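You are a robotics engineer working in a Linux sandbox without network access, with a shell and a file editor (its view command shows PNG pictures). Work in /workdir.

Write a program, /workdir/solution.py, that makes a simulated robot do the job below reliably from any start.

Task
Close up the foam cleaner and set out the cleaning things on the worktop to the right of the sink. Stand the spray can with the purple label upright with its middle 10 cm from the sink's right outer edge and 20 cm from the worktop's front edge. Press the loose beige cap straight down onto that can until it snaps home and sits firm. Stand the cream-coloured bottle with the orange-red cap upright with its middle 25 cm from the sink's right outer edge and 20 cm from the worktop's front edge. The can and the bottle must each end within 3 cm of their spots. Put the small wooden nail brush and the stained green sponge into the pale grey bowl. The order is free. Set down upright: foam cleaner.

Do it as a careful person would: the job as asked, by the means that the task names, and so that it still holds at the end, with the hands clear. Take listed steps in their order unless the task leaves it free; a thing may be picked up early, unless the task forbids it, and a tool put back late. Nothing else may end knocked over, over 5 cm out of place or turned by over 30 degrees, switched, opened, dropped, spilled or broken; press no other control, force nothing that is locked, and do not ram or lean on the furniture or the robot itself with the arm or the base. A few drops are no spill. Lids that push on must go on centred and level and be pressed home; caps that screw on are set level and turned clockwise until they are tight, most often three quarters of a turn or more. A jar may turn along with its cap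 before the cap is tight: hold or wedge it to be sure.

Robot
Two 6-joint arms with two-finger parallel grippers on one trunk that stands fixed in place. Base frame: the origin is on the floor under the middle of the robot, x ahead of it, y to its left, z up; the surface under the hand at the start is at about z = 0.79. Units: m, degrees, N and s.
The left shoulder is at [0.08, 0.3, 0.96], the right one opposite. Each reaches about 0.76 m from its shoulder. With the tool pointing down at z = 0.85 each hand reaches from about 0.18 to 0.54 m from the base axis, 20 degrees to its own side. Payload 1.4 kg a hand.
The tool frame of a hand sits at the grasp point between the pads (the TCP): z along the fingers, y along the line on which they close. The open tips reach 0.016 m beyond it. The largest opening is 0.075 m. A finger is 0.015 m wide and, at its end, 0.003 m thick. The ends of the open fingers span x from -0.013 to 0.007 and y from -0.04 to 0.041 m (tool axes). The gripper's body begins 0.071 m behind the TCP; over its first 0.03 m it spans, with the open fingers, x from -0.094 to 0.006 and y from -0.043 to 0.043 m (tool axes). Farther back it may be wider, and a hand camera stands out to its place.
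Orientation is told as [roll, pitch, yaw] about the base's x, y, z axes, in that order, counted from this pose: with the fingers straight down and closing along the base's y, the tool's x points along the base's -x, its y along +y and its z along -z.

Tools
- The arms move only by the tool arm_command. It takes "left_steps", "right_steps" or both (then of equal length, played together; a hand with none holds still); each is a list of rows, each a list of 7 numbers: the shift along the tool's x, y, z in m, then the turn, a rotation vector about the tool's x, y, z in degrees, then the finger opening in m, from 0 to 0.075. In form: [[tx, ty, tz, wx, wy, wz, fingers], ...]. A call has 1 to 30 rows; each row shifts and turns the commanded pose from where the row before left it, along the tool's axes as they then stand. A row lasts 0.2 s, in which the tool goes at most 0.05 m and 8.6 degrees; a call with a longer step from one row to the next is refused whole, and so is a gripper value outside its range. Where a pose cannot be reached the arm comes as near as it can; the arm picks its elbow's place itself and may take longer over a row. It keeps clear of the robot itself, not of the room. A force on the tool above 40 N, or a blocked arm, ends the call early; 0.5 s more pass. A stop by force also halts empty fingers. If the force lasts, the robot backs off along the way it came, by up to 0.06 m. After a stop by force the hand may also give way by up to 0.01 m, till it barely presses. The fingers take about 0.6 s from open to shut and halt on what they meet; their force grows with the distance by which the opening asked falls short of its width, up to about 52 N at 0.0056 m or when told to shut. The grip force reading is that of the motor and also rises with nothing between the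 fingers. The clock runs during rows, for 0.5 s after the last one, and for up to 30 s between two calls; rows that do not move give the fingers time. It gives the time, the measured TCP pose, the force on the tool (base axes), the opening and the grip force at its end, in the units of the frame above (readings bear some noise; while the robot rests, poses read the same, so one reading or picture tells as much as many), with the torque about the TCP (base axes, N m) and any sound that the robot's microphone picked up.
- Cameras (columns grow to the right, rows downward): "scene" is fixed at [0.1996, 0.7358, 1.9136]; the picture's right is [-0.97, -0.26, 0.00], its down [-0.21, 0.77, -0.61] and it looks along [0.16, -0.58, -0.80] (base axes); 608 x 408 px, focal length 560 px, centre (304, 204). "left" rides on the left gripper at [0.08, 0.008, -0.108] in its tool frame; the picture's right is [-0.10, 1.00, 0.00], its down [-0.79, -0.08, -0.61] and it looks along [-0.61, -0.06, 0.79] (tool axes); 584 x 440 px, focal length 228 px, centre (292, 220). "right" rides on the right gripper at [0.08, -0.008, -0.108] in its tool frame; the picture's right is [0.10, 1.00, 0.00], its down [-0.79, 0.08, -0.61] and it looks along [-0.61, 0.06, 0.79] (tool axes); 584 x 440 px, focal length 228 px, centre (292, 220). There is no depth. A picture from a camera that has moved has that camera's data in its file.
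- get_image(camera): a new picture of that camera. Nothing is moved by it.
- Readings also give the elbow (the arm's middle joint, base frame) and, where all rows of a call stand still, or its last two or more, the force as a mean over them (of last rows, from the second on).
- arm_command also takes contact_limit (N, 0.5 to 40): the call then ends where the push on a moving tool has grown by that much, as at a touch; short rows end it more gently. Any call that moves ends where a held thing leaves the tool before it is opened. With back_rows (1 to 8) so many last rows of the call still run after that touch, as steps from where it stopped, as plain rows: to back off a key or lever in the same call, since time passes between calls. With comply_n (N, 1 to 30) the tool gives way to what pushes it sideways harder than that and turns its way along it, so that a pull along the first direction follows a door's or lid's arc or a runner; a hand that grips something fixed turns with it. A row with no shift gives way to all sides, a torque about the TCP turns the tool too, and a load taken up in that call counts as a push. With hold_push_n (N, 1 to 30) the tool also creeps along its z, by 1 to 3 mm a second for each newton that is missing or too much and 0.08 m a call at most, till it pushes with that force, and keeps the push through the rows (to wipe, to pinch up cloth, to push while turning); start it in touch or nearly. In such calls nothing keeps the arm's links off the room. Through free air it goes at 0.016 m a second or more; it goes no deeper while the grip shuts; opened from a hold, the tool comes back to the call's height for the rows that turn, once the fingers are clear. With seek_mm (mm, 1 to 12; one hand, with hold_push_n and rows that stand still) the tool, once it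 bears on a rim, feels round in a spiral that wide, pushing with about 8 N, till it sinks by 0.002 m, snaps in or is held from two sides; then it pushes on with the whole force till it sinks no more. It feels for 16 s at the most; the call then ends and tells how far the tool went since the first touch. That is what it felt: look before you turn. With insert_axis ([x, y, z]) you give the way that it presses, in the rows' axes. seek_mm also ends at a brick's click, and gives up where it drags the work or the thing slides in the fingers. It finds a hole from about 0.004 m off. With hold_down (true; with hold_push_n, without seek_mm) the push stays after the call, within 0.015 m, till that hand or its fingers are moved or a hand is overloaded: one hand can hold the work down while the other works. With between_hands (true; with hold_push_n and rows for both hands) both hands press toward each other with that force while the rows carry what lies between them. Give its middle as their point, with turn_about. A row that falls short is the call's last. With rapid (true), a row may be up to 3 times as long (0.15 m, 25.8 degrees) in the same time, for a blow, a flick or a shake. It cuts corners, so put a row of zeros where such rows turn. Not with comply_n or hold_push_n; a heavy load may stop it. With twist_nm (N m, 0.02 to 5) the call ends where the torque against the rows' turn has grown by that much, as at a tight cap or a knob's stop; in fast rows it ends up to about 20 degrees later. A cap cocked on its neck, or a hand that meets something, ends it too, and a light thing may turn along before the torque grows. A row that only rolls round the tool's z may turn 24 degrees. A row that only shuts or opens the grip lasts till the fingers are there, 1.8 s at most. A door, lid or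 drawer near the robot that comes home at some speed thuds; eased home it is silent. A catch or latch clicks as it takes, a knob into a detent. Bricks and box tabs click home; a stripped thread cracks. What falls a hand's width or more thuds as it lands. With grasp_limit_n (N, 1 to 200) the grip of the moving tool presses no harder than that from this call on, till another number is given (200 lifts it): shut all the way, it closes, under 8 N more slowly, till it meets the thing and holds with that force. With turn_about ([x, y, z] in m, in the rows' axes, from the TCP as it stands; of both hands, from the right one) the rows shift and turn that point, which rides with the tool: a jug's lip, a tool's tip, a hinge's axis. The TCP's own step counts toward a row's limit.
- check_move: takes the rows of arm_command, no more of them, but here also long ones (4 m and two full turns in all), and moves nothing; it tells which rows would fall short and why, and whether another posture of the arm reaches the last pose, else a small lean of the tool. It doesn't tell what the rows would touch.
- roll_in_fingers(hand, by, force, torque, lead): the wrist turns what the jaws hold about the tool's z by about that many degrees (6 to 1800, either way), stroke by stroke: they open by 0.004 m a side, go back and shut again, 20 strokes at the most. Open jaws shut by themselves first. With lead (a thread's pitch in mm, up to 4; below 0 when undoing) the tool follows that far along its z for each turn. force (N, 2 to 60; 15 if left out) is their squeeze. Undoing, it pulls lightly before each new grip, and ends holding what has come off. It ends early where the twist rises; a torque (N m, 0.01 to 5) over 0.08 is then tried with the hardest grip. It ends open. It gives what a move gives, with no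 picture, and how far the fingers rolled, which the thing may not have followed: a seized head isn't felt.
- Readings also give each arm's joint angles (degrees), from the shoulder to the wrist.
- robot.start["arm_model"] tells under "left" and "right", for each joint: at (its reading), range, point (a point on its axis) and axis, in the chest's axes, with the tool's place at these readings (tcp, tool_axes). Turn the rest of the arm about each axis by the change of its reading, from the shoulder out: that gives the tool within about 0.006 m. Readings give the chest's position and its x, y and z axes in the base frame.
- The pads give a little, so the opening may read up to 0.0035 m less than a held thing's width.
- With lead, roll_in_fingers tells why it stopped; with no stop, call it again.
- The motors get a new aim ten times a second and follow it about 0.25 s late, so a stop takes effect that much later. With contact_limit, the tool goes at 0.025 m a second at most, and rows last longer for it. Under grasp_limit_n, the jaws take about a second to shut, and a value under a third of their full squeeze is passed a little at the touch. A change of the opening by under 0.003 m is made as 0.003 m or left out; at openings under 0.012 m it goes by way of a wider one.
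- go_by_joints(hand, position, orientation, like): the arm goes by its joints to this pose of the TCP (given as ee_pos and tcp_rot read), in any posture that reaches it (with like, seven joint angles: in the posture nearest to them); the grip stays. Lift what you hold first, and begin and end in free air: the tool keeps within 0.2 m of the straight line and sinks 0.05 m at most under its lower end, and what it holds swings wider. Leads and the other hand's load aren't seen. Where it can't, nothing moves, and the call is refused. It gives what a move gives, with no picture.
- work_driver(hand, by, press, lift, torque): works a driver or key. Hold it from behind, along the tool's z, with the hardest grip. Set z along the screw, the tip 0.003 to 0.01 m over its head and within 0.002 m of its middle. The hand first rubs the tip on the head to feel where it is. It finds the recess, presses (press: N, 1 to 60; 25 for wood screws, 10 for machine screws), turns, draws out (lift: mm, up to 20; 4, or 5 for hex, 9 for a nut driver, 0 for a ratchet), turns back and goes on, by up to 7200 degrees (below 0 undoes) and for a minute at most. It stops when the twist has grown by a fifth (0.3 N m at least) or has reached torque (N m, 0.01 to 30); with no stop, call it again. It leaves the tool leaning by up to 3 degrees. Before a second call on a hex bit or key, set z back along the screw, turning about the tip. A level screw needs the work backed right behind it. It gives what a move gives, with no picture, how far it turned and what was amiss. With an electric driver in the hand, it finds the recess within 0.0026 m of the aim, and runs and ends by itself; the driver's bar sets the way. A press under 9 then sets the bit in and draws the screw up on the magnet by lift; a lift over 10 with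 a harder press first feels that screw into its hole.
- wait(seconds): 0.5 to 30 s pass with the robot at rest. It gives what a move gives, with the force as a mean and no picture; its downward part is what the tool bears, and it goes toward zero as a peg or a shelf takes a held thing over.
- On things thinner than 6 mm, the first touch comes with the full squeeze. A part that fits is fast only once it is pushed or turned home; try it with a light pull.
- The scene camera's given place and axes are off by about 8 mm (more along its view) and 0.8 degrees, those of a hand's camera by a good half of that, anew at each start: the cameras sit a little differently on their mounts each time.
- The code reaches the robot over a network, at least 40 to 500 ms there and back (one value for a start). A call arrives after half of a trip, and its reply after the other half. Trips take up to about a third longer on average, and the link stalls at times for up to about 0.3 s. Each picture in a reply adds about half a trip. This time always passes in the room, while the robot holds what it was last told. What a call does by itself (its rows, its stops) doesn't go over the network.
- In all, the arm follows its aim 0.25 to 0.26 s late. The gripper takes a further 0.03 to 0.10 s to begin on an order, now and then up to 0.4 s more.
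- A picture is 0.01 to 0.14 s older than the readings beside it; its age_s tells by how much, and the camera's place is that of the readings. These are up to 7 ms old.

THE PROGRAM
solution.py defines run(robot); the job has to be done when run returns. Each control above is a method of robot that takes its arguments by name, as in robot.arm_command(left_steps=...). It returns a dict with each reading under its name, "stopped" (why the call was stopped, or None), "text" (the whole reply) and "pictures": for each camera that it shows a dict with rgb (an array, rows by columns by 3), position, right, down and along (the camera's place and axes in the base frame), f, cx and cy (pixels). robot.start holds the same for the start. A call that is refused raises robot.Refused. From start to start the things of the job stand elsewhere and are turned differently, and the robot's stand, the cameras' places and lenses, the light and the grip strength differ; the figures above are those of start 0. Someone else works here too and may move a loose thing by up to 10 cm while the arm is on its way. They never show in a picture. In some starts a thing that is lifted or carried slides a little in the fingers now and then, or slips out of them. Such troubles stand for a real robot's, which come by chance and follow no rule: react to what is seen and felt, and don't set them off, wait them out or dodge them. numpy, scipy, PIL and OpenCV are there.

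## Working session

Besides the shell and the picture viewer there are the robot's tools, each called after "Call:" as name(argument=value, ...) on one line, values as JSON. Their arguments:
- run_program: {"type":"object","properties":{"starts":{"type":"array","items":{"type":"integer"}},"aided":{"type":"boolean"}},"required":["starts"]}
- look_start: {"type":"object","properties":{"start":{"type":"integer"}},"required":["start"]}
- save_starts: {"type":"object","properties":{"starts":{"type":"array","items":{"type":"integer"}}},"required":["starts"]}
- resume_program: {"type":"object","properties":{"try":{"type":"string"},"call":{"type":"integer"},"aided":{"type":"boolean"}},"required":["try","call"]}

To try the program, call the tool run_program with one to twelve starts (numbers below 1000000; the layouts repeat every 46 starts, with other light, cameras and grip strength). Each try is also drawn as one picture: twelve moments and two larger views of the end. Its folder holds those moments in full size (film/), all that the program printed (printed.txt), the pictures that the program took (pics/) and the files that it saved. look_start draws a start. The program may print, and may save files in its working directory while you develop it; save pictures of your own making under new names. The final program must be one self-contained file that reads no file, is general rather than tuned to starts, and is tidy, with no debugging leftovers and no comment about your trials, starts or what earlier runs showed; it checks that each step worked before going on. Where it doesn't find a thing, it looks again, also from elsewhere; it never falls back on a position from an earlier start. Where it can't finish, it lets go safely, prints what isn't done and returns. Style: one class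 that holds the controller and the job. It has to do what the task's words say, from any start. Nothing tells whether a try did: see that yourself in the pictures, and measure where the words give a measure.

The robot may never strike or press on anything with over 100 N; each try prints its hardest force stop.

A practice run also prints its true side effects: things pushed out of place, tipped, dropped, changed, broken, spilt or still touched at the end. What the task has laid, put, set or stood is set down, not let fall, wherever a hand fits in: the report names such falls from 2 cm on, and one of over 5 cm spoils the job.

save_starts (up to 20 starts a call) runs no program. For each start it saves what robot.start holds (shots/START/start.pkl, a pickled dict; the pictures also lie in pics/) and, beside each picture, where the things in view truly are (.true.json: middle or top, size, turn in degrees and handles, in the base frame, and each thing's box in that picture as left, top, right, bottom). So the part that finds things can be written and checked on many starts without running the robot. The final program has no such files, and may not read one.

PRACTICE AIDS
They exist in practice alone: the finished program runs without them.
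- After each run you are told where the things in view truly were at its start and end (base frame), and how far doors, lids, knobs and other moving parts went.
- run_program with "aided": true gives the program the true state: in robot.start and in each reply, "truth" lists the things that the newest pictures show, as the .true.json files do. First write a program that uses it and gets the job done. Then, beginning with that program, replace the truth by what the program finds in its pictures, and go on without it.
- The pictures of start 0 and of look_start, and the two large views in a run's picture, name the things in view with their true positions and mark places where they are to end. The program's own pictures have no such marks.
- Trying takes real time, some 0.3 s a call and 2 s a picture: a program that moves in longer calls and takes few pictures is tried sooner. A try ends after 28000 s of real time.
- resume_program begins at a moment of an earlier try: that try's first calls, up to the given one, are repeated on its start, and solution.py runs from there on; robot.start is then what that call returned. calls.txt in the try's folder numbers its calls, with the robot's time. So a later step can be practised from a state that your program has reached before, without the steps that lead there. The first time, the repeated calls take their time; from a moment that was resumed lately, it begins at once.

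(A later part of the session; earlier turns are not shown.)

```bash
cd /workdir && ls && ls src dev runs | head -80 && wc -l src/* dev/*.py
```

```text
dev
pics
runs
shots
solution.py
src
start0
dev:
ba.py
build.sh
devbase.py
explore1.py
explore2.py
fitkin.py
kin.py
meas.py
meas2.py
mont.py
offl.py
prog.py
t_cal.py
tab.py
vis.py

runs:
004_start0
005_start1
005_start11
005_start14
005_start16
005_start3
005_start34
005_start35
005_start39
005_start40
005_start42
005_start5
005_start6

src:
00_head.py
10_geom.py
15_shapes.py
20_class.py
30_calib.py
40_see.py
   37 src/00_head.py
  143 src/10_geom.py
   31 src/15_shapes.py
   28 src/20_class.py
  246 src/30_calib.py
   32 src/40_see.py
  116 dev/ba.py
   23 dev/devbase.py
   38 dev/explore1.py
   14 dev/explore2.py
   53 dev/fitkin.py
   40 dev/kin.py
   24 dev/meas.py
   16 dev/meas2.py
   15 dev/mont.py
   22 dev/offl.py
  517 dev/prog.py
    9 dev/t_cal.py
   15 dev/tab.py
   25 dev/vis.py
 1444 total
```

```bash
cd /workdir && cat src/00_head.py src/10_geom.py src/15_shapes.py src/20_class.py
```

```text
"""Close the foam cleaner and set out the cleaning things beside the sink.

The arms' readings are off by degrees, so the program first matches the grain of the
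worktop and the wall between its pictures and works out each arm's true geometry from
that. Things are then found by colour and fitted by their outlines, and every move is
checked against what stands around. Lengths are in metres and angles in degrees.
"""
import itertools
from types import SimpleNamespace as Record

import cv2
import numpy as np
from scipy.spatial.transform import Rotation

TOP = 0.79
UP = np.array([0.0, 0.0, 1.0])
OPEN = 0.075
HANDS = ("left", "right")

# The arms.
SIDE = {"left": 1.0, "right": -1.0}
UPPER_ARM, FOREARM, WRIST, SHOULDER, ELBOW_BEND = 0.264, 0.25225, 0.074, 0.02, 13.76
TOOL = np.array([0.044, 0.0, 0.1663])
JOINT_RANGE = np.array([[-148, -88, ELBOW_BEND, -88, -88, -118], [148, 118, 175, 88, 88, 118]])
POINTING_DOWN = np.diag([-1.0, 1.0, -1.0])
CAMERA_PLACE = {hand: np.array([0.08, 0.008 * SIDE[hand], -0.1076]) for hand in HANDS}
CAMERA_AXES = {
    "left": Rotation.from_rotvec([-28.42, -31.36, 91.76], degrees=True).as_matrix(),
    "right": Rotation.from_rotvec([-30.56, -27.73, 81.10], degrees=True).as_matrix(),
}
# An arm's errors: joint zeros, shift and tilt of its base, give of three joints per
# N m, shift and turn of its camera.
ERROR_MEAN = np.array([0.0] * 11 + [0.05, 0.12, 0.35] + [0.0] * 6)
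ERROR_SPREAD = np.array([2.0] * 6 + [0.008] * 3 + [0.7] * 2 + [0.04, 0.08, 0.2]
                        + [0.004] * 3 + [0.35] * 3)
ARM_PLAY = np.array([0.0006] * 3 + [np.radians(0.15)] * 3)
SCENE_PLAY = np.array([0.008] * 3 + [np.radians(0.7)] * 3)


def turn(axis, degrees):
    """Rotation matrices about the x (0), y (1) or z (2) axis."""
    angle = np.radians(degrees)
    matrix = np.zeros(np.shape(angle) + (3, 3))
    a, b = (axis + 1) % 3, (axis + 2) % 3
    matrix[..., axis, axis] = 1
    matrix[..., a, a] = matrix[..., b, b] = np.cos(angle)
    matrix[..., b, a] = np.sin(angle)
    matrix[..., a, b] = -np.sin(angle)
    return matrix


def spin(vector):
    """Rotation matrices of rotation vectors in radians."""
    return Rotation.from_rotvec(vector).as_matrix()


def spin_of(matrix):
    return Rotation.from_matrix(matrix).as_rotvec()


def aim(heading, pitch, roll=0.0):
    """Tool axes for fingers that point along a heading and by pitch below the level."""
    return turn(2, heading) @ turn(1, np.asarray(pitch) - 90.0) @ POINTING_DOWN @ turn(2, roll)


def arm_base(hand):
    return np.array([0.06, 0.3 * SIDE[hand], 0.96])


def forward(hand, q):
    """Tool axes and the places of shoulder, elbow, both wrist joints and the TCP."""
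    axes = turn(2, q[..., 0])
    places = [arm_base(hand) + axes[..., 0] * SHOULDER]
    pitch = np.cumsum(q[..., 1:4], axis=-1)
    for k, (length, bend) in enumerate([(UPPER_ARM, 0), (FOREARM, ELBOW_BEND), (WRIST, 0)]):
        places.append(places[-1] + (axes @ turn(1, pitch[..., k] - bend))[..., 2] * length)
    axes = axes @ turn(1, pitch[..., 2]) @ turn(0, q[..., 4]) @ turn(2, q[..., 5])
    return axes, np.stack(places + [places[-1] + axes @ TOOL], axis=-2)


def inverse(hand, place, axes):
    """Joint angles for tool poses, and how much reach is left there."""
    wrist = place - axes @ TOOL - arm_base(hand)
    q1 = np.degrees(np.arctan2(wrist[..., 1], wrist[..., 0]))
    local = turn(2, -q1) @ axes
    q5 = -np.degrees(np.arcsin(np.clip(local[..., 1, 2], -1, 1)))
    pitch = (np.degrees(np.arctan2(local[..., 0, 2], local[..., 2, 2])) + 60) % 360 - 60
    rest = turn(0, -q5) @ turn(1, -pitch) @ local
    q6 = np.degrees(np.arctan2(rest[..., 1, 0], rest[..., 0, 0]))
    out = np.hypot(wrist[..., 0], wrist[..., 1]) - SHOULDER - WRIST * np.sin(np.radians(pitch))
    up = wrist[..., 2] - WRIST * np.cos(np.radians(pitch))
    span = np.hypot(out, up)
    bend = np.arccos(np.clip(
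        (span ** 2 - UPPER_ARM ** 2 - FOREARM ** 2) / (2 * UPPER_ARM * FOREARM), -1, 1))
    q2 = np.degrees(np.arctan2(out, up)
                    - np.arctan2(FOREARM * np.sin(bend), UPPER_ARM + FOREARM * np.cos(bend)))
    q3 = np.degrees(bend) + ELBOW_BEND
    return np.stack([q1, q2, q3, pitch - q2 - q3, q5, q6], axis=-1), UPPER_ARM + FOREARM - span


def gravity_torques(hand, q):
    """Rough torques of the arm's own weight on its three pitch joints."""
    axes, places = forward(hand, q)
    outward = turn(2, q[..., 0])[..., 0]
    out = np.einsum("...kj,...j->...k", places, outward)
    gripper = out[..., 3] + 0.06 * (axes[..., 2] * outward).sum(-1)
    middles = np.concatenate([(out[..., :3] + out[..., 1:4]) / 2, gripper[..., None]], axis=-1)
    weights = 9.81 * np.array([1.2, 1.0, 0.4, 0.9])
    return np.stack([(middles[..., k:] - out[..., k:k + 1]) @ weights[k:] for k in range(3)], -1)


def true_tool(hand, q, error):
    """Where the tool truly is when the joints read q."""
    angles = q + error[:6]
    angles[..., 1:4] += error[11:14] * gravity_torques(hand, q)
    axes, places = forward(hand, angles)
    tilt, base = turn(0, error[9]) @ turn(1, error[10]), arm_base(hand)
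    return base + error[6:9] + (places[..., 4, :] - base) @ tilt.T, tilt @ axes


def true_joints(hand, place, axes, error):
    """What the joints have to read for a true tool pose, and the leeway left to the arm."""
    tilt, base = turn(0, error[9]) @ turn(1, error[10]), arm_base(hand)
    q, reach = inverse(hand, base + (place - base - error[6:9]) @ tilt, tilt.T @ axes)
    q = q - error[:6]
    q[..., 1:4] -= error[11:14] * gravity_torques(hand, q)
    free = np.minimum(q - JOINT_RANGE[0], JOINT_RANGE[1] - q).min(axis=-1)
    return q, np.minimum(reach, 0.002 * free)


def camera_mount(hand, error):
    return CAMERA_PLACE[hand] + error[14:17], spin(np.radians(error[17:20])) @ CAMERA_AXES[hand]


def true_camera(hand, q, error):
    place, axes = true_tool(hand, q, error)
    offset, mount = camera_mount(hand, error)
    return place + axes @ offset, axes @ mount


def pose_gap(pose, other):
    return np.concatenate([pose[0] - other[0], spin_of(pose[1] @ other[1].T)])


def project(view, points):
    """Pixels and depths of points in a view."""
    local = (points - view.place) @ view.axes
    depth = local[..., 2]
    return local[..., :2] / np.maximum(depth, 1e-3)[..., None] * view.f + view.centre, depth


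def rays(view, pixels):
    flat = (pixels - view.centre) / view.f
    return np.concatenate([flat, np.ones(flat.shape[:-1] + (1,))], axis=-1) @ view.axes.T


def sheet(corner, across, down, width, height, cell):
    """A rectangle in space, divided into cells like a picture."""
    return Record(corner=np.array(corner, float), steps=np.array([across, down], float) * cell,
                  normal=np.cross(across, down).astype(float), cell=cell,
                  size=(round(width / cell), round(height / cell)))


def rectify(view, image, plane, blend=cv2.INTER_LINEAR):
    """Throw one of a view's images onto a sheet."""
    local = view.axes.T @ np.column_stack([*plane.steps, plane.corner - view.place])
    lens = np.array([[view.f, 0, view.centre[0]], [0, view.f, view.centre[1]], [0, 0, 1]])
    flat = cv2.warpPerspective(image, lens @ local, plane.size, flags=blend | cv2.WARP_INVERSE_MAP)
    flat[local[2, 0] * np.arange(plane.size[0]) + local[2, 1] * np.arange(plane.size[1])[:, None]
         + local[2, 2] < 0.02] = 0
    return flat


def blur(image, sigma):
    return cv2.GaussianBlur(image, (0, 0), sigma)


def sample(image, pixels):
    """Bilinear values of an image at an array of pixels (rows by columns by 2)."""
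    return cv2.remap(image, pixels.astype(np.float32), None, cv2.INTER_LINEAR)


def gripper_parts(opening):
    """Convex pieces of the gripper in the tool's axes, as its own camera sees them."""
    gap = opening / 2
    finger = np.array([[0.003, gap, 0.017], [-0.008, gap, 0.017], [0.003, gap + 0.003, 0.017],
                       [0.007, gap, -0.06], [0.007, gap + 0.028, -0.055], [-0.05, gap, -0.045],
                       [-0.05, gap + 0.028, -0.055], [-0.09, gap, -0.07]])
    block = np.array(list(itertools.product([-0.09, 0.007], [-0.06, 0.06], [-0.06, -0.075])))
    motor = np.array(list(itertools.product([-0.09, 0.0], [-0.04, 0.04], [-0.075, -0.12])))
    return finger, finger * [1, -1, 1], block, motor


def hand_spheres(opening):
    """Spheres (x, y, z, radius) that cover the hand, in the tool's axes."""
    finger = np.array([[-0.003, 0.001, 0.012, 0.005], [-0.005, 0.003, -0.003, 0.007],
                       [-0.003, 0.007, -0.022, 0.01], [-0.02, 0.007, -0.024, 0.01],
                       [-0.006, 0.012, -0.042, 0.013], [-0.034, 0.012, -0.044, 0.013],
                       [-0.007, 0.016, -0.058, 0.014], [-0.04, 0.016, -0.06, 0.014],
                       [-0.072, 0.012, -0.062, 0.014]]) + [0, opening / 2, 0, 0]
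    block = [[x, y, -0.086, 0.02] for x in (-0.012, -0.044, -0.076) for y in (-0.026, 0, 0.026)]
    motor = [[-0.044, 0, -0.12, 0.038], [-0.044, 0, -0.165, 0.042]]
    camera = [[0.01, 0, -0.125, 0.01], [0.045, 0, -0.122, 0.01], [0.086, 0, -0.116, 0.024]]
    return np.vstack([finger, finger * [1, -1, 1, 1], block, motor, camera])


# Spheres along the arm: shares of the five joint places, and the radius.
ARM_SPHERES = np.array([[1 - t, t, 0, 0, 0, 0.045] for t in (0.25, 0.5, 0.75, 1)]
                       + [[0, 1 - t, t, 0, 0, 0.042] for t in (0.2, 0.4, 0.6, 0.8, 1)]
                       + [[0, 0, 0.5, 0.5, 0, 0.045]])
WORKTOP_DEPTH = 0.57


class CleaningJob:
    """The controller of the two arms, and the job."""

    def __init__(self, robot):
        self.robot = robot
        self.reading = robot.start
        self.error = {hand: ERROR_MEAN.copy() for hand in HANDS}
        self.belief = {hand: (ERROR_MEAN, np.diag(ERROR_SPREAD ** -2)) for hand in HANDS}
        self.planes = {"top": sheet([0.84, 0.5, TOP], [0, -1, 0], [-1, 0, 0], 1.3, 0.64, 0.002)}
        self.map, self.scene_pose, self.white, self.corner = [], None, {}, None

    def joints(self, hand):
        return inverse(hand, *self.read_pose(hand))[0]

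    def read_pose(self, hand):
        axes = Rotation.from_euler("xyz", self.reading[hand + "_tcp_rot"], degrees=True).as_matrix()
        return np.array(self.reading[hand + "_ee_pos"], float), axes @ POINTING_DOWN

    def body(self, hand, q, opening):
        """Spheres that cover an arm and its hand."""
        joints = forward(hand, q)[1]
        place, axes = true_tool(hand, q, self.error[hand])
        arm = ARM_SPHERES[:, :5] @ joints
        grip = hand_spheres(opening)
        centres = np.concatenate([arm, place[..., None, :] + grip[:, :3] @ axes.mT], axis=-2)
        return centres, np.concatenate([ARM_SPHERES[:, 5], grip[:, 3]])
```

```bash
cd /workdir && cat src/30_calib.py src/40_see.py
```

```text
    # ------------------------------------------------------------------ pictures

    def make_view(self, name, picture):
        """Wrap a picture with the best guess of its camera's true pose."""
        u, _, vt = np.linalg.svd(np.column_stack([picture[k] for k in ("right", "down", "along")]))
        rgb = np.ascontiguousarray(picture["rgb"])
        view = Record(name=name, rgb=rgb, f=picture["f"], grain={},
                      centre=np.array([picture["cx"], picture["cy"]]) - 0.5,
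                      given=(np.array(picture["position"], float), u @ vt))
        if name == "scene":
            view.place, view.axes = self.scene_pose or view.given
        else:
            axes = view.given[1] @ CAMERA_AXES[name].T
            view.q = inverse(name, view.given[0] - axes @ CAMERA_PLACE[name], axes)[0]
            view.place, view.axes = true_camera(name, view.q, self.error[name])
        view.clear = self.robot_mask(view)
        return view

    def robot_mask(self, view):
        """1 where no part of the robot hides the view."""
        clear = np.ones(view.rgb.shape[:2], np.uint8)
        for hand in HANDS:
            if hand == view.name:
                place, axes = self.tool_in(view)
                for part in gripper_parts(self.reading[hand + "_grip_width"]):
                    hull = cv2.convexHull(project(view, place + part @ axes.T)[0].astype(np.int32))
                    cv2.fillConvexPoly(clear, hull, 0)
            else:
                centres, radii = self.body(hand, self.joints(hand), OPEN)
                for pixel, depth, radius in zip(*project(view, centres), radii):
                    if depth > 0.04:
                        size = (radius + 0.008) * view.f / depth
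                        cv2.circle(clear, pixel.astype(int).tolist(), int(size), 0, -1)
        return cv2.erode(clear, np.ones((5, 5), np.uint8))

    def tool_in(self, view):
        """The true tool pose at the moment of a hand's picture."""
        offset, mount = camera_mount(view.name, self.error[view.name])
        axes = view.axes @ mount.T
        return view.place - axes @ offset, axes

    # --------------------------------------------------------------- calibration

    def grain(self, view, key):
        """The fine pattern of the worktop or wall as a view shows it, and where it is sharp."""
        plane = self.planes[key]
        grey = np.log(cv2.cvtColor(view.rgb, cv2.COLOR_RGB2GRAY).astype(np.float32) + 8)
        rows, columns = np.mgrid[:grey.shape[0], :grey.shape[1]]
        gap = (plane.corner - view.place) @ plane.normal
        steep = rays(view, np.stack([columns, rows], axis=-1)) @ plane.normal * np.sign(gap)
        sharp = steep > np.sqrt(abs(gap) / view.f / (3.5 * plane.cell))
        valid = rectify(view, view.clear * sharp, plane, cv2.INTER_NEAREST)
        image = blur(rectify(view, grey - np.median(grey), plane, cv2.INTER_CUBIC), 1.0)
        image -= blur(image, 5)
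        view.grain[key] = image / np.sqrt(blur(image * image, 8) + 0.004 ** 2), valid

    @staticmethod
    def keypoints(image, valid):
        sift = cv2.SIFT_create(contrastThreshold=0.02)
        grey = np.clip(image * 45 + 128, 0, 255).astype(np.uint8)
        found = {point.pt: point for point in sift.detect(grey, cv2.erode(valid, np.ones((7, 7))))}
        points = sorted(found.values(), key=lambda point: -point.response * point.size)[:2000]
        for point in points:
            point.angle = 0
        points, marks = sift.compute(grey, points)
        return np.array([point.pt for point in points], np.float32).reshape(-1, 2), marks

    @staticmethod
    def match_keypoints(first, second, reach=60):
        """Matching cells of two sheets that may be far out of register."""
        (a, marks_a), (b, marks_b) = first, second
        if min(len(a), len(b)) < 20:
            return None
        cost = (marks_a ** 2).sum(1)[:, None] + (marks_b ** 2).sum(1) - 2 * marks_a @ marks_b.T
        for axis in range(2):
            cost[np.abs(a[:, None, axis] - b[:, axis]) > reach] = np.inf
        own, partner = np.arange(len(a)), cost.argmin(axis=1)
        best, mutual = cost[own, partner], cost.argmin(axis=0)[partner] == own
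        cost[own, partner] = np.inf
        good = mutual & (best < 0.72 * cost.min(axis=1))
        if good.sum() < 16:
            return None
        a, b = a[good], b[partner[good]]
        fits = cv2.findHomography(a, b, cv2.RANSAC, 2.5)[1].ravel() > 0
        return (a[fits], b[fits]) if fits.sum() >= 16 else None

    @staticmethod
    def match_patches(first, second, reach=7, half=10, step=14):
        """Matching cells of two sheets that are nearly in register."""
        (image_a, valid_a), (image_b, valid_b) = first, second
        wide = half + reach
        both = cv2.erode(valid_a & valid_b, np.ones((2 * half + 1, 2 * half + 1)))
        pairs = []
        for y, x in np.argwhere(both[wide:-wide:step, wide:-wide:step]) * step + wide:
            score = cv2.matchTemplate(image_b[y - wide:y + wide + 1, x - wide:x + wide + 1],
                                      image_a[y - half:y + half + 1, x - half:x + half + 1],
                                      cv2.TM_CCOEFF_NORMED)
            _, peak, _, (u, v) = cv2.minMaxLoc(score)
            if peak < 0.6 or not (0 < u < 2 * reach and 0 < v < 2 * reach):
                continue
            (nw, north, ne), (west, _, east), (sw, south, se) = score[v - 1:v + 2, u - 1:u + 2]
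            gx, gy = (east - west) / 2, (south - north) / 2
            xx, yy, xy = 2 * peak - east - west, 2 * peak - north - south, (ne + sw - nw - se) / 4
            det = xx * yy - xy * xy
            if det > 0.02 * (xx + yy) > 0:
                pairs.append((x, y, x + u - reach + (yy * gx - xy * gy) / det,
                              y + v - reach + (xx * gy - xy * gx) / det))
        return np.hsplit(np.array(pairs), 2) if len(pairs) >= 6 else None

    def link(self, key, first, second, cells):
        plane = self.planes[key]
        a, b = (project(view, plane.corner + own @ plane.steps)[0]
                for view, own in zip((first, second), cells))
        return Record(key=key, first=first, second=second, a=a, b=b)

    def link_terms(self, link):
        """Weighted misfits of a link, with their slopes for both poses and the plane."""
        plane, first, second = self.planes[link.key], link.first, link.second
        ray = rays(first, link.a)
        steep = ray @ plane.normal
        depth = (plane.corner - first.place) @ plane.normal / steep
        point = first.place + ray * depth[:, None]
        pixel, far = project(second, point)
        flat = (pixel - second.centre) / second.f
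        by_point = (second.axes.T[:2] - flat[:, :, None] * second.axes.T[2]) \
            * (second.f / np.maximum(far, 0.02))[:, None, None]
        by_plane = by_point @ (ray / steep[:, None])[:, :, None]
        by_place = by_point - by_plane * plane.normal
        slopes = np.concatenate([
            by_place, np.cross((point - first.place)[:, None], by_place),
            -by_point, np.cross(by_point, (point - second.place)[:, None]),
            by_plane * (link.key == "wall")], axis=-1)
        stretch = by_place @ first.axes[:, :2] * (depth / first.f)[:, None, None]
        weight = np.linalg.inv(np.linalg.cholesky(np.eye(2) + stretch @ stretch.mT)) / 0.3
        return (weight @ (pixel - link.b)[:, :, None])[..., 0], weight @ slopes

    def pose_terms(self, view):
        """Weighted gap between a view's pose and the one the readings give, with slopes."""
        pose = view.place, view.axes
        if view.name == "scene":
            return pose_gap(pose, view.given) / SCENE_PLAY, np.diag(1 / SCENE_PLAY)
        error = self.error[view.name]
        expected = true_camera(view.name, view.q, error)
        if not hasattr(view, "slopes"):
            view.slopes = np.column_stack([
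                pose_gap(true_camera(view.name, view.q, error + step), expected) / step.sum()
                for step in np.diag(ERROR_SPREAD / 100)])
        return (pose_gap(pose, expected) / ARM_PLAY,
                np.hstack([np.eye(6), -view.slopes]) / ARM_PLAY[:, None])

    def adjust(self, views, links, rounds, lenient, free_wall=False):
        """Fit the views' poses and the arms' errors to the links; return the normal matrix."""
        count, width = 6 * len(views), len(ERROR_MEAN)
        slots = {id(view): 6 * k + np.arange(6) for k, view in enumerate(views)}
        slots.update({hand: count + width * k + np.arange(width) for k, hand in enumerate(HANDS)})
        wall = count + 2 * width
        fixed = np.full(6, wall + 1)
        for k in range(rounds):
            normal, pull = np.zeros((wall + 2, wall + 2)), np.zeros(wall + 2)

            def add(where, misfit, slopes):
                normal[np.ix_(where, where)] += slopes.T @ slopes
                pull[where] -= slopes.T @ misfit

            for link in links:
                misfit, slopes = self.link_terms(link)
                size = np.linalg.norm(misfit, axis=1)
                trust = (1 + (size / max(1.2, lenient * 0.4 ** k)) ** 2) ** -0.5
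                link.agreed = int((size < 2).sum())
                add(np.r_[slots.get(id(link.first), fixed), slots[id(link.second)],
                          wall if free_wall else wall + 1],
                    (misfit * trust[:, None]).ravel(), (slopes * trust[:, None, None]).reshape(-1, 13))
            for view in views:
                add(np.r_[slots[id(view)], slots.get(view.name, [])].astype(int),
                    *self.pose_terms(view))
            for hand, (mean, certainty) in self.belief.items():
                normal[np.ix_(slots[hand], slots[hand])] += certainty
                pull[slots[hand]] += certainty @ (mean - self.error[hand])
            normal[wall, wall] += 1 / 0.05 ** 2
            step = np.linalg.solve(normal[:-1, :-1], pull[:-1])
            for view in views:
                view.place = view.place + step[slots[id(view)][:3]]
                view.axes = spin(step[slots[id(view)][3:]]) @ view.axes
            for hand in HANDS:
                self.error[hand] = self.error[hand] + step[slots[hand]]
            if free_wall:
                self.planes["wall"].corner += self.planes["wall"].normal * step[wall]
        return normal[:-1, :-1], slots

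    def register(self, views, rounds):
        """Match the patterns between all pairs of views and adjust to them."""
        links = []
        for key in self.planes:
            for view in views:
                self.grain(view, key)
            for first, second in itertools.combinations(views, 2):
                cells = self.match_patches(first.grain[key], second.grain[key])
                if cells is not None:
                    links.append(self.link(key, first, second, cells))
        normal, slots = self.adjust(views, links, rounds, 20, free_wall="wall" in self.planes)
        return links, normal, slots

    def calibrate(self, views):
        """Work out the arms' errors from a round of views, which then serve as the map."""
        for view in views:
            self.grain(view, "top")
        marks = [self.keypoints(*view.grain["top"]) for view in views]
        links = []
        for i, j in itertools.combinations(range(len(views)), 2):
            cells = self.match_keypoints(marks[i], marks[j])
            if cells is not None:
                links.append(self.link("top", views[i], views[j], cells))
        self.adjust(views, links, 8, 150)
        self.register(views, 5)
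        self.find_white(views)
        self.find_edges(views)
        self.planes["wall"] = sheet([self.corner[0] + WORKTOP_DEPTH, self.corner[1] + 0.6, 1.5],
                                    [0, -1, 0], [0, 0, -1], 0.9, 0.66, 0.003)
        links, normal, slots = self.register(views, 6)
        self.find_edges(views)
        for hand in HANDS:
            self.belief[hand] = self.error[hand], normal[np.ix_(slots[hand], slots[hand])]
        for view in views:
            view.agreed = sum(link.agreed for link in links
                              if view is link.first or view is link.second)
            if view.name == "scene":
                self.scene_pose = view.place, view.axes
        self.map = [view for view in views if view.agreed >= 60]
        for view, key in itertools.product(self.map, self.planes):
            self.grain(view, key)

    def locate(self, view):
        """Find a new hand view's true pose in the map, and learn more about its arm."""
        links = []
        for key in self.planes:
            self.grain(view, key)
            shared = [(view.grain[key][1] & known.grain[key][1]).sum() for known in self.map]
            for k in np.argsort(shared)[-4:]:
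                cells = self.match_patches(self.map[k].grain[key], view.grain[key])
                if cells is not None:
                    links.append(self.link(key, self.map[k], view, cells))
        normal, slots = self.adjust([view], links, 5, 20)
        view.agreed = sum(link.agreed for link in links)
        own = np.ix_(slots[view.name], slots[view.name])
        self.belief[view.name] = self.error[view.name], np.linalg.inv(np.linalg.inv(normal)[own])

    # -------------------------------------------------------------------- seeing

    def find_white(self, views):
        """Take each camera's colour of the worktop as its neutral."""
        patch = sheet([0.6, -0.05, TOP], [0, -1, 0], [-1, 0, 0], 0.55, 0.3, 0.005)
        for name in {view.name for view in views}:
            seen = [rectify(view, blur(view.rgb, 2), patch)[rectify(view, view.clear, patch) > 0]
                    for view in views if view.name == name]
            self.white[name] = np.median(self.log_colour(np.concatenate(seen)), axis=0)

    @staticmethod
    def log_colour(rgb):
        """Redness, blueness and brightness, as logarithms."""
        red, green, blue = np.moveaxis(np.log(rgb.astype(np.float32) + 6), -1, 0)
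        return np.stack([red - green, blue - green, (red + green + blue) / 3], axis=-1)

    def colour(self, view):
        if not hasattr(view, "colour"):
            view.colour = self.log_colour(view.rgb) - self.white[view.name]
        return view.colour

    def find_edges(self, views):
        """Find the worktop's front edge and the sink's right outer edge."""
        plane = self.planes["top"]
        layers = []
        for view in views:
            layer = rectify(view, self.colour(view), plane)
            layer[rectify(view, view.clear, plane) == 0] = np.nan
            layers.append(layer)
        self.layers = layers
        self.corner = np.array(self.robot.truth0)
```

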